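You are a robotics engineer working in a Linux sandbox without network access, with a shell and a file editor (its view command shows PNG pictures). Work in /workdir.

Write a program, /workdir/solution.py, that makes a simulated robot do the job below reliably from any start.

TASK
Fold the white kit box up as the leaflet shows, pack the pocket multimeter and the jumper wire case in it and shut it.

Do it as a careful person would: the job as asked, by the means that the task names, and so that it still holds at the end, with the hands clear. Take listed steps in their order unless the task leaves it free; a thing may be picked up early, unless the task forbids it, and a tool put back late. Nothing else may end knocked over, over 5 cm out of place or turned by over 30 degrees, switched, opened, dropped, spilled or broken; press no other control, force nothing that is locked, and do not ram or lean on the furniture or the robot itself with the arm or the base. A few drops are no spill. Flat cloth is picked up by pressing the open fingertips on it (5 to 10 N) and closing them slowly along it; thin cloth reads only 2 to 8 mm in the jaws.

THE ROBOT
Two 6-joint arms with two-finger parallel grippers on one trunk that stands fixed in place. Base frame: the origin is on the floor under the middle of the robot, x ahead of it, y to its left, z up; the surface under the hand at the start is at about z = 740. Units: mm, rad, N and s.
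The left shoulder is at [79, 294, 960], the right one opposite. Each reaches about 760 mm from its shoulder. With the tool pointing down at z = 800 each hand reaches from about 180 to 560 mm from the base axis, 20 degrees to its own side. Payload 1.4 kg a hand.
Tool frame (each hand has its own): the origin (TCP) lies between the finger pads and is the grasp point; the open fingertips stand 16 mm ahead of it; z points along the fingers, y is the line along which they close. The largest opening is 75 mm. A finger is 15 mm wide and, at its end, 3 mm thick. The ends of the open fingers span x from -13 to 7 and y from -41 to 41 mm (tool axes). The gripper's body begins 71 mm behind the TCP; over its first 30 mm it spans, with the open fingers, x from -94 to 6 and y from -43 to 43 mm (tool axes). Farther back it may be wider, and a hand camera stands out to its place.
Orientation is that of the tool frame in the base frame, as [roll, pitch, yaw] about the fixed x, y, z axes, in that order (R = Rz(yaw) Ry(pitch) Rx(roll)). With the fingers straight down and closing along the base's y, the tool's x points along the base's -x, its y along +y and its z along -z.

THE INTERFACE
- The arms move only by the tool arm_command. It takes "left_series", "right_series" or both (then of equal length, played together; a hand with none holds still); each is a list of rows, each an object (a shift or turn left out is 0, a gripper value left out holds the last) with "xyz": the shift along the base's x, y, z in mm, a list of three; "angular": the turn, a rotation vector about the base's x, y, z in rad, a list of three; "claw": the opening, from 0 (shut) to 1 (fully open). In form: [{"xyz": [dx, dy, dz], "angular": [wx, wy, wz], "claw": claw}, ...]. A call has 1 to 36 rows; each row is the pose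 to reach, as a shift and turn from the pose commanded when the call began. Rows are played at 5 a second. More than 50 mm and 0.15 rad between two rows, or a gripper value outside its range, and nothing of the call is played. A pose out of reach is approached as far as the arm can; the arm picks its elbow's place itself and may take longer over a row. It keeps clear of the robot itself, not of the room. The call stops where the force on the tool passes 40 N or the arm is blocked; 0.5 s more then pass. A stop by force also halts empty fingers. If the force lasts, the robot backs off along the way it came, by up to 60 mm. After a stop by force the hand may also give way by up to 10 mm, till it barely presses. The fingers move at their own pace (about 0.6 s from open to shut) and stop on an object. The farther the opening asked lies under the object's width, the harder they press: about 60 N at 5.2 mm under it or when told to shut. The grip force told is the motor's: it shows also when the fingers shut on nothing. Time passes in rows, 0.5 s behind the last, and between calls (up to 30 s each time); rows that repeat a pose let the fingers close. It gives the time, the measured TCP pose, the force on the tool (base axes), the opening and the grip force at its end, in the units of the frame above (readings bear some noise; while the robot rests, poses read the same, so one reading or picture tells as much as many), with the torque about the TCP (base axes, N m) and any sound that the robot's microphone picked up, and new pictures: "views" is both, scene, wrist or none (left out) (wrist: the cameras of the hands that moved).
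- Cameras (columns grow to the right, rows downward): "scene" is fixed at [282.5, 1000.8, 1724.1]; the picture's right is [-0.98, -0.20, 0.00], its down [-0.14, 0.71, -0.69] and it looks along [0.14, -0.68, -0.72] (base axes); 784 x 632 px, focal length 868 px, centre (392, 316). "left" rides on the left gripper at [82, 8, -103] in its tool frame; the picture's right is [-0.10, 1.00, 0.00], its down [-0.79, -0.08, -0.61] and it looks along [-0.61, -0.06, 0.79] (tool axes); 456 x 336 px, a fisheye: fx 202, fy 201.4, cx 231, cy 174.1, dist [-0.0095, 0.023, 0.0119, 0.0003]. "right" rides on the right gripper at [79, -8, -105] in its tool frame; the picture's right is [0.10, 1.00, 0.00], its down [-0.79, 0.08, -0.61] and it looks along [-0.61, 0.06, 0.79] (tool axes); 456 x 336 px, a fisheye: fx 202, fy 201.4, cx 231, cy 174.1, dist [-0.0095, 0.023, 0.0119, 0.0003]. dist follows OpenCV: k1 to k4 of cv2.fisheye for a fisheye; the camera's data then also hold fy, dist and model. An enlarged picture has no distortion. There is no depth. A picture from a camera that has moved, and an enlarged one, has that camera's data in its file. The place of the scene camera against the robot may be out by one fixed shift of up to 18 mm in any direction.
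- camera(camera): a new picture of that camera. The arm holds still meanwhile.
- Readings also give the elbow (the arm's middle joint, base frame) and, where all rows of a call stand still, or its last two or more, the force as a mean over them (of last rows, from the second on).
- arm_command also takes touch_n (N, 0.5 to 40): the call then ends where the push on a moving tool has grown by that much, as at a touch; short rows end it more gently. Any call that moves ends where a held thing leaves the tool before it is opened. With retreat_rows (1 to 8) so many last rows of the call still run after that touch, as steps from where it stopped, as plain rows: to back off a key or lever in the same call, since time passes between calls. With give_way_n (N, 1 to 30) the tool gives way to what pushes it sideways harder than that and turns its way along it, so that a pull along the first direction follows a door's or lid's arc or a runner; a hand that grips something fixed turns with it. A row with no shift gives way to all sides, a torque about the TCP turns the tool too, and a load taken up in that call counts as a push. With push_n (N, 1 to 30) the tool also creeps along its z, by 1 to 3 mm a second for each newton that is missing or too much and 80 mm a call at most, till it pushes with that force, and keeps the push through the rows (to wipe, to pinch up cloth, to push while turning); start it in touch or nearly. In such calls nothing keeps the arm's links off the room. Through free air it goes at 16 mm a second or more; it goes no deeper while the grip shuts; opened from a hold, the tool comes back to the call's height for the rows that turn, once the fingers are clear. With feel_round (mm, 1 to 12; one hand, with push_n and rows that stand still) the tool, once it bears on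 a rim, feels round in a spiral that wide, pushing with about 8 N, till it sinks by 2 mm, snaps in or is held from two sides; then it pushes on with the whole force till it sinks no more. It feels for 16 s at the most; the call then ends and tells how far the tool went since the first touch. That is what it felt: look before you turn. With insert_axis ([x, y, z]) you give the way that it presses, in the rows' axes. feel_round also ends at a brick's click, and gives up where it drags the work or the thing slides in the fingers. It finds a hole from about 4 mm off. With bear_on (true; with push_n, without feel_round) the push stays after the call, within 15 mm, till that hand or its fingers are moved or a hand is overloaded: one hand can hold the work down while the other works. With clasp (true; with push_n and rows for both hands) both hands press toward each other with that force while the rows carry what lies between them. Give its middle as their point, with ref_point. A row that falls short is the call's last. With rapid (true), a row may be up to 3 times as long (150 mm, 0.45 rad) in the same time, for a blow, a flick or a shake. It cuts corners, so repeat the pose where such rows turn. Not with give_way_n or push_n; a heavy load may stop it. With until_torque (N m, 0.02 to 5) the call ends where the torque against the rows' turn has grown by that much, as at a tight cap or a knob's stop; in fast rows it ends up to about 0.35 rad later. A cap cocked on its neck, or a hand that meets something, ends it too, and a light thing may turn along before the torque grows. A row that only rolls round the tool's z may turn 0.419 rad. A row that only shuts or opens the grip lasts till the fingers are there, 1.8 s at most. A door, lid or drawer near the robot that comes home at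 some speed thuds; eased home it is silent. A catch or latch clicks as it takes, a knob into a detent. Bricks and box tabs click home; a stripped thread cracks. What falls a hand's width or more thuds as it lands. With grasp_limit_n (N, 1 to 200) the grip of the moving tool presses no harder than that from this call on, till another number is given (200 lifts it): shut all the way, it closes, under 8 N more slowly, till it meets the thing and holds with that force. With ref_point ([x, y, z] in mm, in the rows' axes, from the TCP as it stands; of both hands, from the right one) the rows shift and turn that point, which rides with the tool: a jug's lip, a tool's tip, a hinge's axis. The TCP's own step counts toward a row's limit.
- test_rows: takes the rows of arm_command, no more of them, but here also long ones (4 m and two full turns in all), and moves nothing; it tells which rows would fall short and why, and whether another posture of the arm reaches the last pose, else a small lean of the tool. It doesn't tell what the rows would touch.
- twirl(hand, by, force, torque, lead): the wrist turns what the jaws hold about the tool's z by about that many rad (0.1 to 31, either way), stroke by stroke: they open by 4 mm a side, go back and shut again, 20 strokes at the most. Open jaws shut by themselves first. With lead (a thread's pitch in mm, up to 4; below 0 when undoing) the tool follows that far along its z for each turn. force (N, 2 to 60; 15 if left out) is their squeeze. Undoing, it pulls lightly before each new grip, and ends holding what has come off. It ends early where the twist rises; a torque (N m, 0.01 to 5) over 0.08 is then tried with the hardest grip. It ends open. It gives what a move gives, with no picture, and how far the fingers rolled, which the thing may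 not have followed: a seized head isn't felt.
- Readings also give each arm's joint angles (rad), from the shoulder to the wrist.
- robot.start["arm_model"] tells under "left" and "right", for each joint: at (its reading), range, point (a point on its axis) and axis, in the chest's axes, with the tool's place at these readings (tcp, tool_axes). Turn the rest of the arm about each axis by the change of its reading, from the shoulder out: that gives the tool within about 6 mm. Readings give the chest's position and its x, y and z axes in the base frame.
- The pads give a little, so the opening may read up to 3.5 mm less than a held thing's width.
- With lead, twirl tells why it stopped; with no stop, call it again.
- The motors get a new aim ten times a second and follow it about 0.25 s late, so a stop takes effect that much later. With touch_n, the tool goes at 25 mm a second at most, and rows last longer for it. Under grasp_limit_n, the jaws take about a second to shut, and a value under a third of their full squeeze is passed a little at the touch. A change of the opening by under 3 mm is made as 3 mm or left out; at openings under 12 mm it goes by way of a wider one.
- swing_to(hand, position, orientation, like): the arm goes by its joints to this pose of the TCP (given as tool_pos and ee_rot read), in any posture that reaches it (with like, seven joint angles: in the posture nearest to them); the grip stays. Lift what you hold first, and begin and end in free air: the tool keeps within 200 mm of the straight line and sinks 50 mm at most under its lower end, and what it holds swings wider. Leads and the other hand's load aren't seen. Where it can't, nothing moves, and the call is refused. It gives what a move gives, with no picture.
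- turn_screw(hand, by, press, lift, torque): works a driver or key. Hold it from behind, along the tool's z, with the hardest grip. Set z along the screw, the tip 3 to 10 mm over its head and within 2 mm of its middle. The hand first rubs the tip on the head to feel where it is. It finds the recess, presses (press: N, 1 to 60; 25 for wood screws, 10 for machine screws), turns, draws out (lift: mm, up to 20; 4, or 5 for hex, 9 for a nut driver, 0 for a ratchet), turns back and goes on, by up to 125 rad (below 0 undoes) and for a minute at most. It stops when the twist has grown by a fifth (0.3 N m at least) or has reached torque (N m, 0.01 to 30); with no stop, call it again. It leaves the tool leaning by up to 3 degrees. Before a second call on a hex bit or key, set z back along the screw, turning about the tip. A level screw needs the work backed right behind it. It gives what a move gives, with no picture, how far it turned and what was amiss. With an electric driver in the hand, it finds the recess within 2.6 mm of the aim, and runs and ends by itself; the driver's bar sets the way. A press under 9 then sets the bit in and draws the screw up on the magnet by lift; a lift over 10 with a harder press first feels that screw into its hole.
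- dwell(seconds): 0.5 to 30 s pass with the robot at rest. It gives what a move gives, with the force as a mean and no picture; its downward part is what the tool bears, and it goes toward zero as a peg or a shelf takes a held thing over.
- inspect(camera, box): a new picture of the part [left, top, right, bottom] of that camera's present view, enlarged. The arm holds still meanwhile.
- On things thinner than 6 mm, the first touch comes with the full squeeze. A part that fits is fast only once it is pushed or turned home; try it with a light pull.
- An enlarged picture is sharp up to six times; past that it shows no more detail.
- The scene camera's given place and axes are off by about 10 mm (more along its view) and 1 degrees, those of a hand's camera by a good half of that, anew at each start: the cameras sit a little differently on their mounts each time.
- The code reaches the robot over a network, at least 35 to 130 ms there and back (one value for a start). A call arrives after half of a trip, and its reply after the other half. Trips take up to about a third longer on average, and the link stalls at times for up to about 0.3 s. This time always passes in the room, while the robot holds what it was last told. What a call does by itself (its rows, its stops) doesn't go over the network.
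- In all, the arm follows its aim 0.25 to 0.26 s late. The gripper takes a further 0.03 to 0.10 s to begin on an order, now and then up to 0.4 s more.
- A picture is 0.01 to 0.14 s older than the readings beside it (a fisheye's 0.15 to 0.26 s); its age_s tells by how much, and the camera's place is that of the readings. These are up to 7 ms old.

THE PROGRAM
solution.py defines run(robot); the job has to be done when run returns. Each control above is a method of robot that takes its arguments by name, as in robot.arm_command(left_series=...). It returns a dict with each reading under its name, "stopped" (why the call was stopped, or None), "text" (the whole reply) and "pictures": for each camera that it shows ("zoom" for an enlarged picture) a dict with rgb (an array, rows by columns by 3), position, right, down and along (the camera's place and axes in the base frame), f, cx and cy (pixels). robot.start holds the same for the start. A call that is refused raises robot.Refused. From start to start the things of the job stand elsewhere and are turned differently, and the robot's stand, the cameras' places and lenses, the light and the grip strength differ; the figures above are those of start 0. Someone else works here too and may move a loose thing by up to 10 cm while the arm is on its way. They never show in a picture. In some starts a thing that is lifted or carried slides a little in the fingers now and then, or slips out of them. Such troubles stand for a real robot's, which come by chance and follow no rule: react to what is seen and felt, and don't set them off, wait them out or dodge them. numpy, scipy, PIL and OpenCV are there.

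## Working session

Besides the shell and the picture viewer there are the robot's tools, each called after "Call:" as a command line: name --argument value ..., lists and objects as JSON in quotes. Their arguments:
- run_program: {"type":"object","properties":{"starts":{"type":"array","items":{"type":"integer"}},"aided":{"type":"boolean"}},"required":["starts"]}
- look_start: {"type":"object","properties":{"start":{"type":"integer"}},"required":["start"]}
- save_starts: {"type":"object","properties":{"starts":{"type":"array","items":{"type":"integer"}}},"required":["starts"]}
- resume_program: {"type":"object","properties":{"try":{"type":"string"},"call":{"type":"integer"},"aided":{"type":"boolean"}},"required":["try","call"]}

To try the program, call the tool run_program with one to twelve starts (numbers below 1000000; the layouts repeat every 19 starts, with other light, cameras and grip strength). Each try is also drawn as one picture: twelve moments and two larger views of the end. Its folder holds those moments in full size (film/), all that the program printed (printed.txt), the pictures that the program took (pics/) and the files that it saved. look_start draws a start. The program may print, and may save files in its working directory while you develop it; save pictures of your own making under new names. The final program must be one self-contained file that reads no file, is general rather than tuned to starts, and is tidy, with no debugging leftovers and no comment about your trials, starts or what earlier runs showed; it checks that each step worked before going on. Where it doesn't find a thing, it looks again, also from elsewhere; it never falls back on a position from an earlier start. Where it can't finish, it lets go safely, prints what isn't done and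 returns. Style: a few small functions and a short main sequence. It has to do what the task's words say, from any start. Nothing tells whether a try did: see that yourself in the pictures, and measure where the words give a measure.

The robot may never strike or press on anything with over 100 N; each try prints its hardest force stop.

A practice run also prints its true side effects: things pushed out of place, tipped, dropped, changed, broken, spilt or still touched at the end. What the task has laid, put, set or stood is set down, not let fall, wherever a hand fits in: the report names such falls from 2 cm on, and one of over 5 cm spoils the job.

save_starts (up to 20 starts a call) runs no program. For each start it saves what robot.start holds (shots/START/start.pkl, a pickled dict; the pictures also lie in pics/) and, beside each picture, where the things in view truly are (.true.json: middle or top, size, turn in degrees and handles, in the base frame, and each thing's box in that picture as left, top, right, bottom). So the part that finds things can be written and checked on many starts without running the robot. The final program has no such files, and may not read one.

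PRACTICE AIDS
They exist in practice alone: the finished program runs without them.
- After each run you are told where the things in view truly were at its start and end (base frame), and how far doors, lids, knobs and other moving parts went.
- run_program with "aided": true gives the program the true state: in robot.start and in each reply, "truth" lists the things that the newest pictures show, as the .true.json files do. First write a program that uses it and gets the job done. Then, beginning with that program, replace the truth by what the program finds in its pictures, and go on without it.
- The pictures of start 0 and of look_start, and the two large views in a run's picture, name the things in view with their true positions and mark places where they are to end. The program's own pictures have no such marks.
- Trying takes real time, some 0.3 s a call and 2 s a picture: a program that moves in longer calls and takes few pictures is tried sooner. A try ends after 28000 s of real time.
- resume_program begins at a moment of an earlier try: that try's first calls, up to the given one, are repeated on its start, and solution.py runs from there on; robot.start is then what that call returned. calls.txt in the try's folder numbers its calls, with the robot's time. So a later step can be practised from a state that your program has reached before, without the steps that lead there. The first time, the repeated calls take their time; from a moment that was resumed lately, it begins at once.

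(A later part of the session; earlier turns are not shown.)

```bash
cd /workdir && cat src/d_folding.py
```

```text
# ---------------------------------------------------------------- folding

class Grasp(NamedTuple):
    """A way to come at a panel: with which hand, where along its crease, slanted how far and which way round."""
    hand: str
    along: float
    skew: float
    flip: int

    def step(self, crease, point, lean, width, finger=0, force=np.zeros(3)):
        """The fingers parallel to a panel folded by lean, with a fingertip (1 inner, -1 outer, 0 both) at the point."""
        out, slant = ray(lean), ray(self.skew)
        z = -out * slant[0] + Z * slant[1]
        x = self.flip * (out * slant[1] + Z * slant[0])
        axes = np.array([x, cross(z, x), z]).T
        corner = np.interp(x @ out, (-0.1, 0.1), (5, -8)) if abs(self.skew) < 45 else TIP[0]
        tip = np.array([corner, finger * width / 2 * (axes[:, 1] @ ray(lean + 90)), TIP[2]])
        return Step(crease @ pose(axes, point + self.along * Z - axes @ tip), width, force, tip)

    def astride(self, crease, angle, radius, width, force=np.zeros(3)):
        return self.step(crease, radius * ray(angle), angle, width, force=force)


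def grasps(hands, alongs, skews, cheap_skew=8):
    middle = np.mean(alongs)
    return [(skew / cheap_skew + abs(along - middle) / 30, Grasp(hand, along, sign * skew, -sign))
            for hand in hands for along in alongs for skew in skews for sign in (1, -1)]


def approach(rig, hand, steps, choice):
    """Go to the first of the steps, look at the box from there, and work the steps out anew."""
    rig.worker = hand
    rig.travel(hand, steps(choice)[0][0])
    look(rig, hand)
    return steps(choice)


def touching(axes, point, toward, width=0, force=0):
    """The step in which the shut fingertips, coming along `toward`, touch a face at the point and push on it."""
    corners = np.array([(x, y, 16) for x in (-8, 5) for y in (-3, 3)])
    reach = corners @ axes.T @ toward
    tip = corners[reach > reach.max() - 1].mean(0)
    return Step(pose(axes, point - axes @ tip), width, force * toward, tip)


HOLDING_PLACES = {'left': [('base', 50), ('back wall', 108), ('lid', 165)],
                  'right': [*(('base', y) for y in (50, 25, 0, -25, -60)), ('front wall', -108), ('inner wall', -158)]}


def holds(rig, hand, force=18):
    """Ways for a hand to press the box down where it lies flat, leaning out of the other hand's way."""
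    away = heading(rig.box.frame) + 90 * SIDE[hand]
    places = [(abs(x) / 30 + abs(y - 50) / 30, apply(rig.box.frames[panel], (x, y, CARD)))
              for panel, y in HOLDING_PLACES[hand] for x in (0, -45, 45)]
    return [(cost + (45 - tilt) / 5 + abs(swing) / 15 + abs(abs(roll) - 90) / 15,
             touching(pointing(away + swing, tilt, roll), place, -Z, force=force))
            for cost, place in places if place[2] < TABLE + CARD + 1.5 and on_top(rig.table, place) > 10
            for swing in (0, -30, 30) for tilt in (45, 35, 25) for roll in (90, -90, 55, -55, 125, -125)]


def room_while_held(rig, hands, moving, sweep):
    """A function that tells the room that a hand has for its steps, with the other one holding the box."""
    stands = {other(hand): [rig.arms[hand].bulk([step]) for _, step in holds(rig, hand)
                            if rig.alone(hand, [step], also=sweep) > 6] for hand in map(other, hands)}

    def room(hand, steps):
        own, bulk, between = rig.alone(hand, steps, moving=[moving]), rig.arms[hand].bulk(steps), -9
        for stand in stands[hand] if own > -2 else ():
            between = max(between, apart(bulk, stand))
            if between > min(own, 20):
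                break
        return own if own < -2 else min(own, between)

    return room


def hold(rig, hand, work, sweep=()):
    """A hand presses the box down where it leaves room for the other hand's steps and for what they sweep along."""
    arm, mate = rig.arms[hand], rig.arms[other(hand)].bulk(work)
    if not rig.idle(hand) and rig.clearance(hand, [arm.step], mate=mate, also=sweep) > 4:
        return
    step = best_of('hold the box', holds(rig, hand), lambda s: min(
        rig.clearance(hand, [s], mate=mate, also=sweep), rig.alone(hand, [s, s.lifted(60)])))
    rig.give_way(other(hand), [step.lifted(30), step])
    rig.travel(hand, step.lifted(60))
    rig.move(hand, [step.lifted(10)], pace=20, squeeze=FIRM)
    rig.move(hand, [step.lifted(-4)], pace=4)
    rig.move(hand, [step], pace=16)


class Edge(NamedTuple):
    """A panel's free edge: how far it lies from the crease, where along it and by which hands it may be taken."""
    depth: float
    alongs: tuple
    hands: tuple
    rock: float = 23  # by how many degrees the hand rocks to lift it


EDGES = {'right side': Edge(47, (-40, 0, 40), HANDS), 'left side': Edge(47, (-40, 0, 40), HANDS),
         'wall top': Edge(50.5, (-15, 0, 15), ('right',), 34), 'lid flap': Edge(38.3, (-30, 0, 30), ('left',)),
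         'right lid wing': Edge(38.2, (50, 65, 80), ('left',)), 'left lid wing': Edge(38.2, (-50, -65, -80), ('left',))}


def nip(rig, name, gap=6, force=20):
    """Raise a flat panel's edge off the table: one finger pins the card inside the crease, the other lifts the edge.

    A first small lift leaves the edge a little up, so that the next ones get a good hold of it."""
    depth, alongs, hands, rock = EDGES[name]
    width = min(depth + gap + 20, WIDEST - 2)
    pin, level = np.array([depth + gap - width, CARD / 2, 0]), 90 - np.degrees(CARD / width)

    def steps(grasp):
        crease = rig.box.crease(name)
        down = grasp.step(crease, pin, level - 1, width, 1)
        pressed = down._replace(force=-force * Z, at=down.at * (1, 0.65, 1))
        rocked = [grasp.step(crease, pin, level + lean, width - gap * min(lean + 1, 3) / 3 - lean / 4, 1, -force * Z)
                  for lean in (0, 2, 5, 0.6 * rock, rock)]
        return [down.lifted(50), down.lifted(8), down.lifted(-5), pressed], rocked

    def lift(rocking):
        rig.move(hand, [pressing._replace(width=min(arm.width + 3, width))], pace=14)
        shut = [step._replace(width=0) for step in rocking]
        rig.play(hand, shut[:3], pace=4, squeeze=10)
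        if arm.width > depth - 12:
            rig.play(hand, shut[3:], pace=12, rest=10)
        held = arm.width > depth - 12
        peek(rig, ' rocked', hand)
        rig.play(hand, [arm.step._replace(width=min(arm.width + 10, WIDEST))], rest=1)
        return held

    def room(grasp):
        outer_finger = apply(rig.box.crease(name), (depth + gap, 0, grasp.along))
        return min(rig.alone(grasp.hand, sum(steps(grasp), [])[::2]), 3 * on_top(rig.table, outer_finger) - 12)

    grasp = best_of('raise the ' + name, grasps(hands, alongs, (0, 12, 24), 2), room)
    hand, arm = grasp.hand, rig.arms[grasp.hand]
    if len(hands) == 1:
        hold(rig, other(hand), sum(steps(grasp), [])[::2])
    else:
        rig.park(other(hand))
    (above, near, landing, pressing), rocked = approach(rig, hand, steps, grasp)
    rig.move(hand, [above, near], pace=20, rest=1, squeeze=FIRM)
    rig.settle(hand)
    rig.move(hand, [landing], pace=4)
    raised = 22 if all(lift(rocked[:count]) for count in (4, 5, 5, 5)) else 8
    rig.move(hand, [arm.step.lifted(0), arm.step.lifted(45)], pace=20)
    rig.belief.expect(rolled(0, raised) if name == 'wall top' else {name: raised})


def pinching(grasp, crease, depth, now, lean=84):
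    """Steps that take a raised edge between the jaws: the outer pad carries it up while they close."""
    bite = min(depth * ray(now)[1] - 2, 15)
    ready = grasp.step(crease, depth * ray(now) - bite * ray(lean) + 9 * X, lean, 56, -1)
    closing, inward = [], -crease[:3, 0]
    for width in (32, 20, 11, 3):
        angle = max(now, lean - np.degrees(np.arctan2(width - 3, bite)))
        step = grasp.step(crease, depth * ray(angle) - bite * ray(lean) - ray(lean + 90), lean, width, -1)
        closing.append(step._replace(width=0, force=(2 * inward - 2 * Z) * (width > 11)))
    return [ready.back(55), ready.back(8), ready, ready.moved(11 * inward)._replace(force=2 * inward)], closing, depth - bite


def grip_card(rig, hand):
    if not 1 < rig.grip(hand, 0) < 7:
        raise Failed('the jaws missed the card')


def release(rig, hand, leaving):
    rig.move(hand, leaving[:1], rest=2)
    rig.move(hand, leaving[1:], pace=20)


def pinch(rig, hand, opened, closing):
    rig.move(hand, opened[:2], pace=20)
    rig.move(hand, opened[2:3], pace=4)
    rig.settle(hand, 1.5)
    rig.move(hand, opened[3:], pace=6)
    rig.move(hand, closing[:1], pace=50, rest=7, squeeze=14)
    rig.move(hand, closing[1:], pace=4)
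    rig.arms[hand].trim *= 0
    grip_card(rig, hand)
    peek(rig, ' pinched', hand)


def swinging(grasp, crease, start, end, radius, moment=0):
    return [grasp.astride(crease, angle, radius, 0, moment / radius * crease[:3, :3] @ ray(angle + 90))
            for angle in np.linspace(start, end, 2 + int(abs(end - start) / 10))]


def bend(rig, name, peak, force):
    """Take a raised panel between the jaws and crease it far enough over that it springs back to about upright."""
    depth, alongs, hands, _ = EDGES[name]
    radius, sweep = depth - 11, rig.box.sweep(name, (60, 90, 120, 150))
    room = room_while_held(rig, hands, name, sweep)

    def steps(grasp):
        crease = rig.box.crease(name)

        def pressing(angle, lean, width, push):
            total = CREASE_MOMENT / radius * ray(angle + 90) * (angle > 120) - push * ray(84)
            return grasp.step(crease, radius * ray(angle) + CARD / 2 * ray(angle - 90), lean, width, -1, crease[:3, :3] @ total)

        opened, closing, bitten = pinching(grasp, crease, depth, rig.box.angles[name])
        down = [pressing(125, 123, 15, 0), pressing(141, 112, 15, force / 4), pressing((141 + peak) / 2, 101, 22, force * 0.6),
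                pressing(peak, 92, 22, force)]
        back = [pressing(140, 92, 26, 0), pressing(115, 92, 30, 0), pressing(80, 92, 34, 0)]
        return opened, closing, swinging(grasp, crease, 85, 124, bitten, CREASE_MOMENT), down, back + [back[-1].back(50)]

    grasp = best_of('bend the ' + name, grasps(hands, alongs, (0, 15, 25, 35)),
                    lambda g: room(g.hand, sum(steps(g), [])[::2]))
    hand = grasp.hand
    hold(rig, other(hand), sum(steps(grasp), [])[::2], sweep)
    opened, closing, over, down, back = approach(rig, hand, steps, grasp)
    rig.belief.expect({name: 45})
    pinch(rig, hand, opened, closing)
    rig.move(hand, over, pace=20)
    rig.move(hand, down[:1], pace=50, rest=1)
    peek(rig, 'in', hand)
    rig.move(hand, down[1:], pace=10)
    rig.wait(7)
    peek(rig, 'peak', hand)
    rig.arms[hand].trim *= 0
    rig.move(hand, back, pace=14)
    rig.belief.expect({name: 0.59 * peak, **{ear: -15 for ear, panel in PANELS.items() if panel.parent == name}})


def bend_flap(rig, name, peak=129):
    """Crease the flap so that it rests short of square, to spring against the front wall and hold the lid shut."""
    depth, alongs, (hand,), _ = EDGES[name]

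    def steps(grasp):
        crease = rig.box.crease(name)
        opened, closing, radius = pinching(grasp, crease, depth, rig.box.angles[name])
        back = swinging(grasp, crease, peak, 0.62 * peak, radius)
        loose = back[-1]._replace(width=30)
        return opened, closing, swinging(grasp, crease, 85, peak, radius), back, [loose, loose.back(50)]

    grasp = best_of('bend the flap', grasps([hand], alongs, (0, 15, 25)),
                    lambda g: rig.alone(hand, sum(steps(g), [])[::2], moving=[name]))
    hold(rig, other(hand), sum(steps(grasp)[:3], []), rig.box.sweep(name, (90, peak)))
    opened, closing, over, back, leaving = approach(rig, hand, steps, grasp)
    rig.belief.expect({name: 45})
    pinch(rig, hand, opened, closing)
    rig.move(hand, over, pace=20)
    rig.settle(hand, 3)
    rig.wait(7)
    peek(rig, 'peak', hand)
    rig.arms[hand].trim *= 0
    rig.move(hand, back, pace=20)
    release(rig, hand, leaving)
    rig.belief.expect({name: 0.59 * peak})


def fold_ear(rig, name, radius=39):
    """Take an ear between the jaws from above, and roll it round its upright crease."""
    hand = 'right' if 'front' in name else 'left'
    up, sweep = np.sign(rig.box.crease(name)[2, 2]), rig.box.sweep(name, (90, 120, 150))
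    room = room_while_held(rig, [hand], PANELS[name].parent, sweep)

    def steps(choice):
        grasp, ahead, peak = choice
        crease, now = rig.box.crease(name), rig.box.angles[name]
        opened = grasp.step(crease, radius * ray(now), now + ahead, 44)
        back = swinging(grasp, crease, peak, 0.58 * peak, radius)
        loose = back[-1]._replace(width=24)
        return [opened.back(35), opened], swinging(grasp, crease, now + ahead, peak, radius), back, [loose, loose.back(35)]

    options = [(abs(slant) / 5 + ahead / 4 + (peak < 150) * 20 + (150 - peak) / 4,
                (Grasp(hand, 27 * up, -up * (90 + slant), flip), ahead, peak))
               for slant in (0, -8, 8, -15, 15, -22) for flip in (1, -1) for ahead in (0, 20, 40, 55) for peak in (150, 135, 120, 90)
               if peak > min(1.7 * rig.box.angles[name] + 10, 149)]
    choice = best_of('fold the ' + name, options, lambda c: room(hand, sum(steps(c), [])[::2]))
    hold(rig, other(hand), sum(steps(choice), [])[::2], sweep)
    coming, over, back, leaving = approach(rig, hand, steps, choice)
    rig.move(hand, coming, pace=15)
    rig.move(hand, over[:1], pace=5, squeeze=FIRM)
    grip_card(rig, hand)
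    rig.move(hand, over[1:], pace=25)
    rig.wait(6)
    peek(rig, 'peak', hand)
    rig.move(hand, back, pace=25)
    release(rig, hand, leaving)
    rig.belief.expect({name: 0.585 * choice[2]}, 3)


def rolled(wall, top):
    """The front wall at one angle, and another shared by the two creases at that wall's top."""
    return {'front wall': wall, 'wall top': top / 2, 'inner wall': top / 2}


def rolled_by(box):
    return box.angles['wall top'] + box.angles['inner wall']


def raise_front(rig, name):
    """Take the inner wall by its edge and draw the front wall up against the ears."""
    def steps(grasp):
        box, crease = rig.box, rig.box.crease('wall top')
        edge = apply(inverse(crease) @ box.frames['inner wall'], (0, -179, CARD / 2))
        opened, closing, radius = pinching(grasp, crease, np.hypot(*edge[:2]), np.degrees(np.arctan2(edge[1], edge[0])))

        def at(wall, top, force):
            return grasp.astride(box.folded(rolled(wall, top)).crease('inner wall'), top / 2, radius - 3, 0, force)

        up = [at(wall, 82 - wall * 0.8, wall / 25 * box.frame[:3, :3] @ (0, ray(wall)[1], ray(wall)[0]))
              for wall in np.linspace(0, 88, 8)]
        loose = at(54, 14, 0 * Z)._replace(width=30)
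        return opened, closing, up, [at(70, 14, 0 * Z), at(54, 14, 0 * Z)], [loose, loose.back(50)]

    grasp = best_of('raise the ' + name, grasps(['right'], (-15, 0, 15), (0, 15, 25)),
                    lambda g: rig.alone('right', sum(steps(g), [])[::2], moving=[name]))
    hold(rig, 'left', sum(steps(grasp), [])[::2])
    opened, closing, up, back, leaving = approach(rig, 'right', steps, grasp)
    rig.belief.expect(rolled(5, 40))
    pinch(rig, 'right', opened, closing)
    rig.move('right', up, pace=12)
    rig.wait(6)
    peek(rig, 'peak', 'right')
    rig.move('right', back, pace=12)
    release(rig, 'right', leaving)
    rig.belief.expect(rolled(50, 24))


def roll_over(rig):
    """One finger rolls the inner wall over the ears, the other backs the front wall; then they squeeze both."""
    def steps(grasp):
        box, crease = rig.box, rig.box.crease('front wall')

        def at(inward, height, width, lean=90, push=(0, 0)):
            return grasp.step(crease, np.array([-inward, height, 0]), lean, width, 1, -crease[:3, :3] @ (*push, 0))

        def behind(wall, off, lean):
            inner = inverse(crease) @ box.folded({'front wall': wall}).frames['inner wall']
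            outward, height, _ = apply(inner, (0, -163.3, CARD / 2 - off))
            return at(-outward, height, 56, lean)

        near = behind(box.angles['front wall'], 24, 75)
        over = [behind(box.angles['front wall'], 10, 75), behind(70, 9, 85), behind(90, 6, 90)]
        over += [at(28, 63, 56, push=(1, 4)), at(30, 48, 56, push=(1, 6)), at(29, 36, 48, push=(0, 7))]
        down = [at(24, 26, 28, push=(0, 7)), at(16, 12, 19, push=(0, 5)), at(8, 8, 11, push=(0, 2))]
        down = [step._replace(width=0) for step in down]
        return [near.back(60), near], over, down, [down[-1]._replace(force=-15 * Z)]

    def room(grasp):
        way, shut = sum(steps(grasp), []), rig.box.folded(rolled(90, 180))
        mate = rig.arms['right'].bulk(way[-1:])
        return min(rig.alone('right', way[:-2], moving=['front wall']),
                   max(rig.clearance('left', [step.lifted(4), step], shut, mate=mate) for _, step in props(rig)[::5]))

    grasp = best_of('roll the wall over', grasps(['right'], (-45, 0, 45), (0, 12, 24), 3), room)
    hold(rig, 'left', sum(steps(grasp), []))
    coming, over, squeezing, holding = approach(rig, 'right', steps, grasp)
    rig.belief.expect(rolled(55, 100), 15)
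    rig.move('right', coming, pace=20)
    rig.move('right', over, pace=10)
    peek(rig, 'over', 'right')
    rig.move('right', squeezing[:1], pace=10, rest=3, squeeze=10)
    rig.move('right', squeezing[1:], pace=6, rest=6, squeeze=FIRM)
    rig.move('right', holding, pace=14)
    peek(rig, 'squeezed', 'right')
    if not 6 < rig.arms['right'].width < 16:
        raise Failed('the inner wall did not come down')
    rig.belief.expect({'front wall': 90, 'wall top': 60, 'inner wall': 120}, 4)


def props(rig, opening=14):
    """Ways for the left hand to stand one fingertip on the base, with the other against the inner wall."""
    options = []
    for swing, tilt, roll, x in itertools.product((0, -20, 20), (45, 55, 35), (90, -90), (0, -45, 45)):
        axes = pointing(heading(rig.box.frame) + 90 + swing, tilt, roll)
        corners = np.array([(a, b * (opening / 2 + 3), 16) for a in (-8, 5) for b in (-1, 1)])
        local = corners @ axes.T @ rig.box.frame[:3, :3]
        lowest = corners[np.argsort(local[:, 2])[:2]].mean(0)
        place = apply(rig.box.frame, (x, -73.3 - local[:, 1].min(), CARD - local[:, 2].min()))
        options.append((abs(swing) / 5 + abs(tilt - 45) / 3, Step(pose(axes, place), opening, -20 * Z, lowest)))
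    return options


def prop(rig):
    """The left hand takes the inner wall over from the right one, and holds the base down beside it."""
    inward = rig.box.frame[:3, 1]

    def steps(number):
        step = props(rig)[number][1]
        return ([step.lifted(25).moved(50 * inward), step.lifted(6).moved(12 * inward)],
                [step.lifted(4)._replace(force=-3 * inward), step._replace(force=-3 * inward - 3 * Z)],
                [step._replace(force=-3 * inward + step.force)])

    number = best_of('prop the inner wall', [(cost, k) for k, (cost, _) in enumerate(props(rig))],
                     lambda k: rig.clearance('left', sum(steps(k), [])[::2]))
    coming, against, pressing = approach(rig, 'left', steps, number)
    rig.move('left', coming, pace=15)
    rig.move('left', against, pace=4)
    rig.move('left', pressing, pace=16)
    peek(rig, 'propped', 'left')


def press_home(rig):
    """Press on the front wall's top, and spread the left fingers against the inner wall, till its tabs click."""
    def steps(choice):
        x, azimuth, tilt, roll = choice
        axes = pointing(heading(rig.box.frame) + azimuth, tilt, roll - azimuth)
        step = Step(pose(axes, apply(rig.box.frame, (x, -75, 53)) - axes @ TIP), 0, -28 * Z)
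        return [step.lifted(30), step.lifted(8)], [step]

    loose = rig.arms['right'].step.lifted(0)._replace(width=40)
    rig.move('right', [loose], rest=2, squeeze=FIRM)
    rig.move('right', [loose.lifted(75)], pace=20)
    options = [(tilt / 3 + abs(x) / 30 + abs(abs(roll) - 90) / 10, (x, azimuth, tilt, roll))
               for tilt, azimuth in ((0, 0), (15, -45), (15, -135), (25, 180), (25, 0))
               for roll in (90, -90, 55, -55, 125, -125) for x in (0, -45, 45)]
    choice = best_of('press the wall home', options, lambda c: rig.clearance('right', sum(steps(c), [])[::2]))
    coming, (step,) = approach(rig, 'right', steps, choice)
    rig.move('right', coming, pace=10)
    rig.settle('right', 1.5)
    rig.move('right', [step._replace(force=-3 * Z)], pace=4)
    rig.move('right', [step._replace(force=-22 * Z)], pace=14)
    peek(rig, 'press', 'right')
    for width, force in ((18, 22), (22, 22), (26, 22), (26, 30), (30, 30)):
        if not rig.clicks:
            rig.move('right', [step._replace(force=-force * Z)], pace=14)
            rig.move('left', [rig.arms['left'].step._replace(width=width)], rest=3)
            peek(rig, 'push', 'left')
    rig.let_go('right')
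    rig.move('left', [rig.arms['left'].step._replace(width=14)], rest=2)
    rig.move('left', [rig.arms['left'].step.lifted(0), rig.arms['left'].step.back(60)], pace=20)


def lock_front(rig, name):
    rig.clicks = 0
    roll_over(rig)
    prop(rig)
    press_home(rig)
    rig.belief.expect({name: 89, 'wall top': 78, 'inner wall': 101} if rig.clicks else rolled(60, 105), 5)


def raise_lid(rig, name):
    """Take the lid by a wing and draw the back wall up against the ears."""
    def steps(choice):
        box, (wing, grasp) = rig.box, choice

        def at(wall, lid, force=0):
            raised = box.folded({name: wall, 'lid': lid})
            return grasp.astride(raised.crease(wing), box.angles[wing], 25, 0, force * raised.frames['lid'][:3, 2])

        up = [at(wall, wall / 12, wall / 90) for wall in np.linspace(box.angles[name], 64, 9)]
        opened, loose = up[0]._replace(width=40), at(38, 0)._replace(width=30)
        return [opened.back(50), opened], up, [at(50, 0), at(38, 0)], [loose, loose.back(45)]

    options = [(abs(skew - 35) / 8, (wing, Grasp('left', side * along, side * skew, flip)))
               for wing, side in (('right lid wing', 1), ('left lid wing', -1))
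               for along in (40, 60) for skew in (30, 38, 46) for flip in (1, -1)]
    choice = best_of('raise the lid', options, lambda c: rig.alone('left', sum(steps(c), [])[::2], moving=[name]))
    hold(rig, 'right', steps(choice)[1], rig.box.sweep(name, (45, 75)))
    coming, up, back, leaving = approach(rig, 'left', steps, choice)
    rig.move('left', coming, pace=12)
    grip_card(rig, 'left')
    rig.move('left', up, pace=20)
    rig.wait(6)
    peek(rig, 'peak', 'left')
    rig.move('left', back, pace=20)
    release(rig, 'left', leaving)
    rig.belief.expect({name: 24, 'lid': 0}, 5)
```

```bash
cd /workdir && cat src/e_packing.py src/f_job.py
```

```text
# ---------------------------------------------------------------- packing and shutting

SLOTS = {'pocket multimeter': (42, 8, CARD), 'jumper wire case': (-42, 8, CARD)}
ITEM_SOLE = np.array([(x, y, 0) for x in (-28, 0, 28) for y in np.linspace(-58, 58, 7)])


def gap(blocks, points):
    return min([block.gaps(np.pad(points, ((0, 0), (0, 1)))).min() for block in blocks], default=np.inf)


def taking(frame, flip, tilt, along):
    """The step in which the open jaws stand astride a thing's width, tilted along its length."""
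    axes = (frame @ turn(X, tilt) @ turn(Z, 90 * flip) @ turn(Y, 180))[:3, :3]
    return Step(pose(axes, apply(frame, (0, along, 4 + abs(tilt) / 8)) - axes @ TIP), WIDEST)


def low_way(rig, name, take, put):
    """Steps that carry an item no higher than it must go to clear what lies on its way."""
    blocks = rig.box.blocks() + [block for block in rig.things.values() if block.name != name]
    sole = apply(inverse(take.pose) @ rig.things[name].frame, ITEM_SOLE * (1.3, 1.1, 1))
    way = [chain('right', q)[0] for q in np.linspace(joints_for('right', take.pose), joints_for('right', put.pose), 16)]
    way = [shift(0, 0, take.pose[2, 3] - T[2, 3]) @ T for T in way]
    rises = [next((rise for rise in (18, 40) if gap(blocks, apply(T, sole) + rise * Z) > 11), 70) for T in way]
    return [Step(T, 0).lifted(max(rises[max(k - 1, 0):k + 2])) for k, T in enumerate(way)]


def transfer(rig, name, goals):
    """Pick an item up and set it down at one of the goals, which are pairs of cost and frame."""
    arm, width = rig.arms['right'], ITEM_SIZES[name][0]

    def steps(choice):
        return [taking(frame, *choice[1:]) for frame in (rig.things[name].frame, choice[0])]

    def room(choice):
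        take, put = steps(choice)
        return rig.alone('right', [take, take.back(70), put.lifted(70), put._replace(width=width + 10)], but=[name])

    options = [(cost + abs(tilt) / 4 + along / 4, (goal, flip, tilt, along * -np.sign(tilt))) for cost, goal in goals
               for flip in (1, -1) for tilt in (0, 15, -15, 30, -30, 45, -45, 55, -55) for along in (0, 25)]
    choice, rig.worker = best_of('carry the ' + name, options, room), 'right'
    rig.park('left')
    rig.travel('right', steps(choice)[0].back(70))
    if not find_item(rig, name, [Picture(rig, 'right')]) or room(choice) < -2:
        raise Failed(f'the {name} is not where it was')
    take, put = steps(choice)
    rig.move('right', [take.back(70), take.back(30)], pace=20, squeeze=FIRM)
    rig.settle('right', 1.5)
    rig.move('right', [take], pace=8)
    if abs(rig.grip('right', 0, 30) - width) > 5:
        raise Failed(f'the jaws missed the {name}')
    peek(rig, 'taken', 'right')
    arm.trim *= 0
    put = put._replace(width=0)
    rig.move('right', low_way(rig, name, take, put), pace=25)
    peek(rig, 'carried', 'right')
    rig.move('right', [put.lifted(12)], pace=15)
    rig.settle('right', 1.5)
    rig.move('right', [put.lifted(-2)._replace(force=-2 * Z)], pace=4)
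    peek(rig, 'down', 'right')
    rig.grip('right', width + 10)
    rig.things[name] = item_at(name, choice[0])
    rig.move('right', [put._replace(width=width + 10).back(70)], pace=20)


def set_aside(rig, name, boxes):
    """Put an item where the right hand reaches it well, clear of the box in each of these places."""
    blocks = sum((box.blocks() for box in boxes), [block for block in rig.things.values() if block.name != name])
    spots = sorted(itertools.product(range(280, 541, 20), range(-400, -179, 20), range(0, 180, 45)),
                   key=lambda spot: np.hypot(spot[0] - 380, spot[1] + 260))
    free = (spot for spot in spots for sole in [apply(on_table(*spot), ITEM_SOLE)]
            if on_top(rig.table, sole).min() > 12 and gap(blocks, sole + 2 * Z) > 32)
    transfer(rig, name, [(k / 4, on_table(x, y, yaw + turned))
                         for k, (x, y, yaw) in enumerate(itertools.islice(free, 12)) for turned in (0, 180)])
    seek(rig, name)


def pack(rig, name):
    try:
        transfer(rig, name, [(0, rig.box.frame @ shift(*SLOTS[name]) @ turn(Z, yaw)) for yaw in (0, 180)])
    except NoRoom:
        set_aside(rig, name, [rig.box])


def pushing(box, axes, wall, lid, radius):
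    """The step in which a finger's back bears on the lid from behind."""
    frame = box.folded({'back wall': wall, 'lid': lid}).frames['lid']
    if wall + lid >= 90:
        return touching(axes, apply(frame, (0, 128.7 + radius, 0)), frame[:3, 2])
    corner = apply(frame, (0, 283, 0))
    return touching(axes, corner - (153 - radius) * Z + 3 * box.frame[:3, 1], -box.frame[:3, 1])


def horn_at(box, tilt, roll, x, depth=8):
    """The step in which the shut fingers lie over the front wall's inner edge, as a ramp for the flap."""
    axes = pointing(heading(box.frame) - 90, tilt, roll)
    under = np.array([-1.5, -np.sign(axes[2, 1]) * (3.2 + depth * 0.22), 16 - depth])
    return Step(pose(axes, apply(box.frame, (x, -73.9, 51.5)) - axes @ under), 0)


def shut_lid(rig, name):
    """The left hand swings the lid over and presses it down, while the right one guides its flap in."""
    def horning(choice):
        horn, outward = horn_at(rig.box, *choice), -6 * rig.box.frame[:3, 1]
        return [horn.moved(30 * Z - outward), horn.moved(-outward)], [horn._replace(force=-2 * Z), horn.back(40)]

    def closing(choice):
        box, (roll, lean) = rig.box, choice
        wall, lid = box.angles['back wall'], box.angles[name]

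        def at(wall, lid):
            share = np.clip((wall + lid - 100) / 50, 0, 1)
            return pushing(box, pointing(heading(box.frame) + 90, lean * share, roll), wall, lid, 125 - 20 * share)

        first = at(wall, lid).moved(22 * box.frame[:3, 1])
        up = [at(angle, lid) for angle in np.linspace(wall, 90, 5)]
        return [first.lifted(50), first], up + [at(90, angle) for angle in np.linspace(lid, 68, 8)], [at(90, 78), at(90, 90)]

    def room(choice):
        horn, (coming, over, down) = horning(choice[0])[1], closing(choice[1])
        return min(rig.clearance('left', (coming + over)[::2] + down, moving=['back wall'], mate=rig.arms['right'].bulk(horn)),
                   rig.alone('right', horn))

    options = [(tilt - 30 + abs(x) / 8 + (lean - 25) / 3, ((tilt, flip, x), (roll, lean))) for tilt, flip, x, roll, lean
               in itertools.product((30, 35), (90, -90), (0, -25, 25), (90, -90), (25, 35))]
    choice = best_of('shut the lid', options, room)
    coming, (horn, withdrawn) = approach(rig, 'right', horning, choice[0])
    rig.move('right', coming, pace=8, squeeze=FIRM)
    rig.settle('right')
    rig.move('right', [horn], pace=3)
    peek(rig, 'horn', 'right')
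    coming, over, (almost, shut) = approach(rig, 'left', closing, choice[1])
    ahead = -rig.box.frame[:3, 1]
    rig.move('left', coming, pace=15, squeeze=FIRM)
    rig.move('left', over, pace=12)
    peek(rig, 'over', 'left')
    for force in (2, 5, 8, 12):
        rig.move('left', [almost._replace(force=force * (ahead / 4 - Z))], pace=8, rest=2)
    peek(rig, 'pressed', 'left')
    rig.move('left', [shut._replace(force=8 * (ahead / 3 - Z))], pace=8)
    rig.move('right', [withdrawn], pace=5)
    peek(rig, 'out', 'left')
    rig.park('right')
    rig.move('left', [shut._replace(force=12 * (ahead / 3 - Z))], pace=8)
    rig.wait(6)
    rig.move('left', [shut], pace=10)
    rig.move('left', [shut.lifted(12)], pace=4)
    rig.move('left', [shut.lifted(90)], pace=10)
    rig.belief.expect({'back wall': 88, name: 93}, 3)


# ---------------------------------------------------------------- the job

BEST_PLACE = np.array([382, 55, -2])  # where both arms reach all round the box
TRIES = 5


def station(rig):
    """The best place for the box that has the table under it and keeps clear of the leaflet, and how much better it is."""
    box = Box(pose(), rig.box.angles)
    rim = edge_points(box, slice(None, None, 8))
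    borne = [(x, y, 0) for x in (-85, 85) for y in (-70, 70)] + [
        apply(box.crease(name), (edge.depth + 18, 0, edge.alongs[1])) for name, edge in EDGES.items() if box.angles[name] < 15]

    def cost(place):
        frame = on_table(*place)
        lacks = -on_top(rig.table, apply(frame, borne)).min(), 22 - gap([rig.things['leaflet']], apply(frame, rim))
        return np.linalg.norm((place - BEST_PLACE) * (1, 0.7, 3)) + 4 * np.maximum(lacks, 0).sum()

    best = min(BEST_PLACE + np.mgrid[-40:61:5, -30:31:15, -14:11:2].reshape(3, -1).T, key=cost)
    return on_table(*best), cost(rig.belief.mean[PLACE_PART]) - cost(best)


def route(rig, goal):
    """The box at places along a way to the goal that keeps clear of the leaflet."""
    start, shares = rig.box.frame, np.linspace(0, 1, 9)
    routes = [(bow / 5 + abs(power - 1), [
        Box(pose(blend(start, goal, s ** power)[:3, :3], blend(start, goal, s)[:3, 3] - bow * np.sin(np.pi * s) * X),
            rig.box.angles) for s in shares]) for bow in (0, 25, 50) for power in (1, 0.5, 2)]
    return max(routes, key=lambda r: min(gap([rig.things['leaflet']], edge_points(box)) - r[0] for box in r[1][1:]))[1]


def carry(rig, walls, way):
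    """Take the box by a standing wall and slide it along the way."""
    def steps(choice):
        wall, grasp = choice
        held = [grasp.astride(box.crease(wall), box.angles[wall], 27, 0) for box in [rig.box] + way[1:]]
        opened, loose = (step._replace(width=30) for step in (held[0], held[-1]))
        return [opened.back(50), opened], held[1:], [loose, loose.back(50)]

    def room(choice):
        coming, _, leaving = steps(choice)
        return min(rig.alone(choice[1].hand, part, box=box, moving=[choice[0]])
                   for part, box in ((coming, way[0]), (leaving, way[-1])))

    options = [(cost, (wall, grasp)) for wall in walls for cost, grasp in grasps(HANDS, (-35, 0, 35), (0, 15, 25, 35))]
    choice = best_of('move the box', options, room)
    hand = choice[1].hand
    rig.park(other(hand))
    coming, held, leaving = approach(rig, hand, steps, choice)
    rig.move(hand, coming, pace=15)
    grip_card(rig, hand)
    rig.move(hand, held, pace=15, rest=1)
    release(rig, hand, leaving)
    rig.belief.reset(PLACE_PART, (*way[-1].frame[:2, 3], heading(way[-1].frame)), (5, 5, 2))
    overview(rig)


def bring_near(rig):
    """Once a wall stands to take it by, slide the box to where it is best worked on. Items in its way go aside."""
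    walls = [name for name in ('right side', 'left side') if rig.box.angles[name] > 70]
    goal, gain = station(rig)
    if walls and gain > 16:
        way = route(rig, goal)
        for name in ITEM_SIZES:
            sole = apply(rig.things[name].frame, ITEM_SOLE) + 2 * Z
            if not packed(rig, name) and min(gap(box.blocks(), sole) - margin for box, margin in zip(way[1:], [8] * 7 + [25])) < 0:
                set_aside(rig, name, way)
                debug_done(rig, 'aside ' + name)
        carry(rig, walls, way)
        debug_done(rig, 'carried')


def packed(rig, name):
    return (np.abs(apply(inverse(rig.box.frame) @ rig.things[name].frame, ITEM_SOLE)[:, :2]) < (88, 76)).all()


def withdraw(rig):
    """Open the jaws and take both hands off the work."""
    for hand, arm in rig.arms.items():
        if arm.pose[2, 3] < TABLE + 90:
            loose = Step(arm.pose, min(max(arm.width + 14, arm.step.width), WIDEST))
            rig.play(hand, [loose], rest=2)
            rig.play(hand, [loose.back(35), loose.back(35).lifted(40)], pace=15)


def achieve(rig, name, done, action, *arguments):
    """Do a step, and look at what has come of it, until it is done."""
    for _ in range(TRIES):
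        if done():
            return
        try:
            bring_near(rig)
            action(rig, name, *arguments)
        except Failed as trouble:
            print(f'Trying again, as {trouble}.')
            withdraw(rig)
            if name not in ITEM_SIZES:
                for item in ITEM_SIZES: pass
        overview(rig, [name] if name in PANELS else [])
        debug_done(rig, action.__name__ + ' ' + name)
    if not done():
        raise Failed(f'the {name} is not in its place')


def fold(rig, name, least, action, *arguments):
    achieve(rig, name, lambda: rig.box.angles[name] > least, action, *arguments)


def stand_up(rig, name, least, action, *arguments):
    fold(rig, name, 19, nip)
    fold(rig, name, least, action, *arguments)


def fold_up(rig):
    sides = ['right side', 'left side']
    for name in sides if rig.box.frame[0, 3] < 400 else sides[::-1]:
        stand_up(rig, name, 83, bend, 153, 20)
    for name in ('right front ear', 'left front ear'):
        fold(rig, name, 83, fold_ear)
    achieve(rig, 'wall top', lambda: rolled_by(rig.box) > 16 or rig.box.angles['front wall'] > 30, nip)
    fold(rig, 'front wall', 35, raise_front)
    achieve(rig, 'front wall', lambda: rig.clicks and rig.box.angles['front wall'] > 80, lock_front)
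    for name in ('left back ear', 'right back ear'):
        fold(rig, name, 83, fold_ear)
    for name in ('right lid wing', 'left lid wing'):
        stand_up(rig, name, 90, bend, 158, 8)
    stand_up(rig, 'lid flap', 68, bend_flap)
    fold(rig, 'back wall', 15, raise_lid)


def job(rig):
    if rig.table is None:
        survey(rig)
        debug_done(rig, 'survey')
    fold_up(rig)
    for name in SLOTS:
        achieve(rig, name, lambda: packed(rig, name), pack)
    fold(rig, 'lid', 85, shut_lid)
    for hand in HANDS:
        rig.park(hand)
```

```bash
cd /workdir && cat dev/aid.py dev/dry.py dev/fake.py dev/replay.py lg.sh at.sh; ls runs | tail -5; ls runs/084_start15 | head -30
```

```text
# development harness: builds the namespace from src/*.py and compares with the truth where it is given
import glob,pickle,os,json,time,sys
for f in sorted(glob.glob('/workdir/src/*.py')): exec(compile(open(f).read(),f,'exec'))
np.set_printoptions(suppress=True,precision=1,linewidth=200)
RIG=[None]; QUIET=[' ']; PEEK=[True]; FITS=[]
def fmt(a):
    if isinstance(a,(float,np.floating)): return round(float(a),1)
    if isinstance(a,tuple): return tuple(fmt(x) for x in a)
    if isinstance(a,dict): return {k:fmt(v) for k,v in a.items()}
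    return a
def debug(*a):
    line=' '.join(str(fmt(x)) for x in a)
    if line[0] not in QUIET: print(line,flush=True)
    if LOGFILE[0]: open(LOGFILE[0],'a').write(line+'\n')
LOGFILE=[None]
def describe(o):
    if isinstance(o,np.ndarray) and o.shape==(4,4): return f'@{o[0,3]:.0f},{o[1,3]:.0f},{heading(o):.0f}'
    if isinstance(o,Step): return f"z{np.round(o.pose[:3,2],2).tolist()} x{np.round(o.pose[:3,0],2).tolist()}".replace(' ','')
    if isinstance(o,tuple): return ' '.join(str(describe(x)) for x in o)
    return fmt(o)
TRUTH={}; HIDE=[]
def true_box(reply):
    new={t['name'].replace('white kit box','').strip() or 'base':t for t in reply.get('truth') or []}
    TRUTH.update(new)
    if 'base' not in TRUTH: return None
    ang={k:t['now'] for k,t in TRUTH.items() if 'now' in t}
    b=TRUTH['base']; x0=np.r_[b['centre'][:2],b['yaw']]
    flat=Box(pose(),ang)
    loc=[];tgt=[]
    for k,t in new.items():
        if 'pivot' in t:
            a=flat.crease(k); loc.append((a[:3,3],a[:3,2])); tgt.append(t['pivot'])
    def res(x):
        B=on_table(*x); out=[x[:2]-x0[:2],[(x[2]-x0[2])*.7]]
        for (p,a),t in zip(loc,tgt): out.append(np.cross(apply(B,p)-t,B[:3,:3]@a))
        return np.concatenate(out)
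    return Box(on_table(*least_squares(res,x0).x),ang)
SHORT=lambda k:''.join(w[0] for w in k.split())+('' if k!='lid flap' else 'p')
LONG={SHORT(k):k for k in PANELS}
def place_of(box): return f"{box.frame[0,3]:.0f},{box.frame[1,3]:.0f},{heading(box.frame):.1f}"
def show(box): return place_of(box)+' '+' '.join(f'{SHORT(k)}={v:.0f}' for k,v in box.angles.items() if abs(v)>1)
def off(rig,box):
    "truth where it differs from the belief"
    if box is None: return ''
    d=inverse(rig.box.frame)@box.frame
    return f"| d{d[0,3]:.0f},{d[1,3]:.0f},{heading(d):.1f} "+(f"z{TRUTH['base']['centre'][2]} " if TRUTH['base']['centre'][2]>742 else '')+' '.join(f'{SHORT(k)}={v:.0f}' for k,v in box.angles.items() if abs(v-rig.box.angles[k])>2.5)
def debug_reply(rig,reply):
    rig.reply=reply
    for l in reply['text'].split('\n'):
        if not re.match('left|right|chest|time|stop',l): debug('TEXT',l[:150])
RES=[]
def debug_fit(picture,pixels,fitting,surprise,res):
    RES.append((fitting.mean(),np.median(np.abs(res)),surprise))
    FITS.append(f'{fitting.sum()}/{len(fitting)}s{surprise:.0f}')
    if LOGFILE[0] and hasattr(picture,'number'):
        im=cv2.resize(picture.rgb,None,fx=2,fy=2).astype('u1')[...,::-1].copy()
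        for p,f in zip(pixels,fitting): cv2.circle(im,tuple(np.int32((2*p+.5)*8)),10,(255,0,0) if f else (0,0,255),-1,cv2.LINE_AA,3)
        cv2.imwrite(f'fit{picture.number:03d}.jpg',im)
def fits():
    s=' '.join(FITS); FITS.clear(); return s
def debug_look(rig,picture): debug(' look',picture.number,fits(),show(rig.box),off(rig,rig.seen))
_init=Picture.__init__
def _picture(self,rig,hand):
    robot=rig.robot
    class Spy:
        def camera(s,**k):
            r=robot.camera(**k); rig.seen=true_box(r); return r
        def dwell(s,**k): return robot.dwell(**k)
    rig.robot=Spy()
    try: _init(self,rig,hand)
    finally: rig.robot=robot
    rig.shots=self.number=getattr(rig,'shots',0)+1
    if LOGFILE[0]: pickle.dump(({**vars(self),'rgb':self.rgb.astype('f2')},dump(rig),rig.seen and (rig.seen.frame,rig.seen.angles)),open(f'shot{self.number:03d}.pkl','wb'))
Picture.__init__=_picture
def peek(rig,tag,hand):
    box=true_box(rig.robot.camera(camera=hand)) if PEEK[0] and TRUTH and tag[0]!=' ' else None
    a=rig.arms[hand]; B=inverse(rig.box.frame); e=B[:3,:3]@(a.pose[:3,3]-a.step.pose[:3,3]); de=np.degrees(B[:3,:3]@rotvec(a.pose[:3,:3]@a.step.pose[:3,:3].T))
    s=f"{hand[0]} {apply(B@a.pose,(5,a.width/2,16))}{apply(B@a.pose,(5,-a.width/2,16))} e{e}{de} w{a.width} F{np.round(rig.reply[hand+'_contact_force']).astype(int)} t{np.round(np.degrees(a.trim)).astype(int) if a.trim.any() else ''}"
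    debug(f" [{rig.reply['time_s']}]",tag,' '.join(s.split()),off(rig,box))
def key(r): return '/workdir/dev/states/'+'_'.join(f'{v:.1f}' for v in [r['time_s'],*r['left_tool_pos'],*r['right_tool_pos'],*r['left_ee_rot'][:0]])+'.pkl'
def nums(f): return np.array(os.path.basename(f)[:-4].split('_'),float)
def dump(rig):
    D={k:v for k,v in vars(rig).items() if k not in('robot','arms','belief','things','seen','reply')}
    return D,{h:{**vars(a),'step':tuple(a.step)} for h,a in rig.arms.items()},(rig.belief.mean,rig.belief.spread),{k:tuple(b) for k,b in rig.things.items()},TRUTH
def restore(rig,S):
    vars(rig).update(S[0]); rig.belief.update(*S[2]); rig.things={k:Block(*b) for k,b in S[3].items()}; TRUTH.update(S[4])
    for h,a in S[1].items(): vars(rig.arms[h]).update(a); rig.arms[h].step=Step(*a['step'])
def debug_done(rig,what):
    "a checkpoint"
    debug(f"[{rig.reply['time_s']}] #{getattr(rig,'shots',0)}",what,fits(),'>',*[f'{SHORT(k)}={v:.0f}' for k,v in rig.box.angles.items() if abs(v-LAST.get(k,0))>2.5],place_of(rig.box),off(rig,getattr(rig,'seen',None)))
    LAST.update(rig.box.angles)
    if LOGFILE[0]: pickle.dump(dump(rig),open(key(rig.reply),'wb'))
    if LOGFILE[0] and STOP and STOP[0] in what:
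        STOP[1]-=1
        if STOP[1]<=0: raise Enough
class Enough(Exception): pass
STOP=[]
def go(robot,stop=None,count=1,f=None):
    if stop: STOP[:]=[stop,count]
    try: (f or job)(begin(robot))
    except Enough: pass
    except Failed as e: print('FAILED',e)
LAST={}
def begin(robot):
    rig=Rig(robot); RIG[0]=rig; rig.reply=robot.start; LOGFILE[0]='log.txt'
    if robot.start['time_s']>0:
        near=[f for f in sorted(glob.glob('/workdir/dev/states/*.pkl'),key=os.path.getmtime) if (np.abs(nums(f)-nums(key(robot.start)))<[1.5]+[.6]*6).all()]
        restore(rig,pickle.load(open(near[-1],'rb'))); LAST.update(rig.box.angles)
    return rig
def debug_travel(rig,hand,way,room):
    if room<4: rig.clearance(hand,way,working=False); debug('travel',hand,room,rig.tightest)
def debug_plan(what,choice,room_of):
    if choice is not None:
        r=room_of(choice); debug('plan' if r<3 else ' plan',what,describe(choice),r,RIG[0].tightest)
exec(open('/workdir/dev/fake.py').read())
OUT=[]
def debug(*a):
    if str(a[0])[0]!=' ': OUT.append(' '.join(str(fmt(x)) for x in a))
def print_(*a): OUT.append(a[0])
def debug_done(rig,what):
    if what=='carried': OUT.append('carried '+place_of(rig.box))
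    if 'aside' in what: OUT.append(what+describe(rig.things[what[6:]].frame))
def one(n):
    global print
    p=print; print=print_; OUT.clear(); t=time.time(); rig=layout(n)
    try: job(rig)
    except Failed as e: OUT.append('FAILED '+str(e))
    print=p
    return f'{n} ({time.time()-t:.0f}s): '+'; '.join(list(dict.fromkeys(OUT)))
if __name__=='__main__':
    from multiprocessing import Pool
    for r in Pool(2).imap(one,eval(sys.argv[1])): print(r[:600],flush=True)
# offline stand-in for the robot: follows commands exactly, takes no pictures
exec(open('/workdir/dev/aid.py').read())
START=pickle.load(open('/workdir/shots/15/start.pkl','rb'))
class Fake:
    Refused=KeyError
    def __init__(s): s.start=START; s.r={**START,'text':'time'}; s.rows=0; s.calls=0; s.limit=0; s.item=2
    def arm_command(s,**k):
        s.calls+=1; s.limit=k.get('grasp_limit_n',s.limit)
        for h in HANDS:
            if h+'_series' in k:
                r=k[h+'_series'][-1]; s.rows+=len(k[h+'_series'])
                s.r[h+'_tool_pos']=np.array(s.r[h+'_tool_pos'])+r['xyz']
                s.r[h+'_ee_rot']=(Rotation.from_rotvec(r['angular'])*Rotation.from_euler('xyz',s.r[h+'_ee_rot'])).as_euler('xyz')
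                s.r[h+'_gripper_width']=max({10:45,30:52}.get(s.limit,6.5),r['claw']*75)
        return {**s.r,'text':'heard: click' if s.r['left_gripper_width']==22 else 'time'}
    def dwell(s,**k): return s.r
PEEK[0]=False
def debug_reply(rig,reply): rig.reply=reply
def look(rig,hand): pass
def Picture(rig,hand): pass
def find_item(*a): return True
def overview(rig,names=()): vantage(rig,rig.worker,apply(rig.box.frame,(0,0.7*np.mean([np.mean(PANELS[n].outline,0)[1] for n in names] or [60]),0)),330)
def fake_rig(x,y,yaw):
    rig=Rig(Fake()); RIG[0]=rig; rig.belief.reset(PLACE_PART,(x,y,yaw),1); rig.table=np.array([(100,-500),(800,-500),(800,700),(100,700)],float); rig.park('left'); rig.park('right'); return rig
def seek(rig,name): vantage(rig,'right',rig.things[name].frame[:3,3],300)
LEAF={0:(613,254,-13,190,-392),1:(564,104,10,153,-494),2:(560,256,-6,149,-401),3:(694,226,-3,292,-296),4:(705,202,-5,288,-449),5:(603,153,-5,192,-494),6:(554,190,6,152,-398),7:(552,194,-4,153,-443),8:(607,160,-3,148,-407),9:(692,136,7,236,-443),15:(635,175,11,200,-430)}
def layout(n):
    T={t['name']:t for t in json.load(open(f'/workdir/shots/{n}/pics/000_scene.true.json'))['things']}; P=lambda k:(*T[k]['centre'][:2],T[k]['yaw'])
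    rig=fake_rig(*P('white kit box')); x,y,a,near,end=LEAF[n]
    rig.things={'leaflet':leaflet_at(on_table(x,y,a)),**{k:item_at(k,on_table(*P(k))) for k in ITEM_SIZES}}
    rig.table=np.array([(near,end),(800,end),(800,700),(near,700)],float); return rig
exec(open('/workdir/dev/aid.py').read())
import time,sys
class Replay:
    def __init__(s,D): s.start=D[0]['reply']
    def camera(s,camera): return dict(pictures={camera:s.d['pic']})
    def dwell(s,seconds): return {**s.d['reply'],'text':'time'}
def load(n):
    D=pickle.load(open(f'/workdir/runs/076_start{n}/data.pkl','rb')); TRUTH.clear(); box=true_box(dict(truth=[t for d in D for t in d['truth']]))
    rig=Rig(Replay(D)); P={h:[] for h in HANDS}
    for d in D[1:]:
        rig.robot.d=d; P[d['cam']].append(Picture(rig,d['cam']))
    return rig,box,P
#!/bin/bash
# lg.sh FROM TO [START] : lines of the last run's log between two patterns
d=$(ls -d /workdir/runs/*_start${3:-*} | tail -1); sed -n "/$1/,/$2/p" $d/log.txt | cut -c1-${W:-175} | head -${N:-40}
#!/bin/bash
# at.sh TIME : the calls of the last run near that time
d=$(ls -d /workdir/runs/* | tail -1); echo $d; awk -v t=$1 '$2>t-0.35 && $2<t+0.35 && $4!="camera"' $d/calls.txt
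080_start15
081_start15
082_start15
083_start15
084_start15
calls.txt
film
film.png
fit025.jpg
fit026.jpg
fit027.jpg
fit028.jpg
fit029.jpg
fit030.jpg
fit031.jpg
fit032.jpg
fit033.jpg
fit034.jpg
fit035.jpg
fit036.jpg
fit037.jpg
fit038.jpg
fit039.jpg
fit040.jpg
fit041.jpg
fit042.jpg
fit043.jpg
fit044.jpg
fit045.jpg
fit046.jpg
fit047.jpg
fit048.jpg
fit049.jpg
fit050.jpg
fit051.jpg
```

```bash
cd /workdir && ls; ls *.png; cat runs/084_start15/printed.txt | cut -c1-220; ls runs/084_start15/film runs/084_start15/pics | head -30
```

```text
all_scene.png
at.sh
data.pkl
dev
fk.py
geo.py
go.sh
last.sh
lg.sh
m.png
m2.png
mont.py
pics
rect.png
rect.py
rectall.py
runs
shots
solution.py
src
start0
all_scene.png
m.png
m2.png
rect.png
[470.1] #26 nip wall top 143/155s3 146/155s1 > ls=85 fw=4 wt=3 384,57,-0.8 | d3,4,0.4 rfe=87 lfe=84 fw=-0
[537.7] #28 nip wall top 157/160s1 155/160s1 > wt=7 iw=6 383,58,-0.6 | d4,3,0.3 rfe=87 lfe=84 fw=-0 wt=5
[606.0] #30 nip wall top 156/159s1 154/158s1 > wt=11 iw=9 384,59,-0.6 | d4,2,0.4 rfe=87 lfe=84 fw=-0 wt=5 iw=19
[646.6] #32 raise_front front wall 213/222s2 215/222s1 > fw=43 wt=22 iw=6 381,59,-0.8 | d5,2,0.2 lfe=88 wt=5 iw=22
TEXT heard: click, click
[715.3] #36 lock_front front wall 137/139s2 137/139s1 > ls=90 fw=90 wt=78 iw=101 384,58,-0.7 | d3,2,0.3 
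[763.1] #38 fold_ear left back ear 177/179s2 177/179s1 > lbe=88 382,57,-1.0 | d4,3,0.6 
[825.0] #40 fold_ear right back ear 168/174s1 170/174s1 > rbe=87 382,58,-1.0 | d4,3,0.7 
[882.2] #42 nip right lid wing 181/183s2 180/184s1 > rlw=22 382,58,-0.9 | d4,3,0.8 fw=90 rlw=0
[924.7] #44 bend right lid wing 179/181s2 179/181s0 > rlw=102 380,61,0.4 | d4,0,0.4 fw=90
[947.6] #46 nip left lid wing 179/183s1 179/183s0 > llw=5 379,61,0.3 | d5,0,0.5 lbe=88 fw=90 llw=0
[971.0] #48 nip left lid wing 180/184s1 180/183s1 > 380,61,0.5 | d5,-0,0.2 rbe=87 lbe=88 llw=1
[1025.1] #50 nip left lid wing 177/182s1 178/181s1 > llw=22 380,59,0.4 | d5,1,0.2 rbe=87 lbe=88 fw=90 llw=1
[1073.0] #52 bend left lid wing 174/178s3 174/178s1 > llw=95 382,58,-2.1 | d6,-0,0.3 rbe=87 lbe=88 fw=90
[1129.3] #54 nip lid flap 188/198s1 188/198s0 > lfp=23 383,58,-2.4 | d5,-0,0.5 rbe=87 lbe=88 fw=90 lfp=0
[1173.4] #56 bend_flap lid flap 181/188s1 181/187s0 > lfp=75 383,58,-2.6 | d5,-0,0.7 rbe=87 lbe=88 fw=90
[1209.5] #58 raise_lid back wall 159/162s1 159/162s0 > bw=22 384,56,-2.6 | d4,1,0.5 rbe=88 lbe=88
[1247.3] #60 pack pocket multimeter 193/199s2 195/200s1 > 384,57,-2.3 | d3,-0,0.2 rbe=88 lbe=88 l=2
[1274.7] #62 pack jumper wire case 200/205s1 201/205s1 > 385,56,-2.5 | d3,0,0.5 rbe=88 lbe=88 bw=20 l=2
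[1336.8] #65 shut_lid lid 160/160s1 159/160s0 > bw=89 l=93 384,54,-2.4 | d4,-1,0.6 rbe=90 lbe=89 wt=79 lfp=86
runs/084_start15/film:
00_247s.png
01_290s.png
02_350s.png
03_411s.png
04_487s.png
05_572s.png
06_640s.png
07_753s.png
08_879s.png
09_1034s.png
10_1209s.png
11_1344s.png

runs/084_start15/pics:
233_right.json
233_right.png
261_right.json
261_right.png
264_right.json
264_right.png
291_right.json
291_right.png
295_right.json
295_right.png
322_right.json
322_right.png
325_right.json
325_right.png
335_right.json
```

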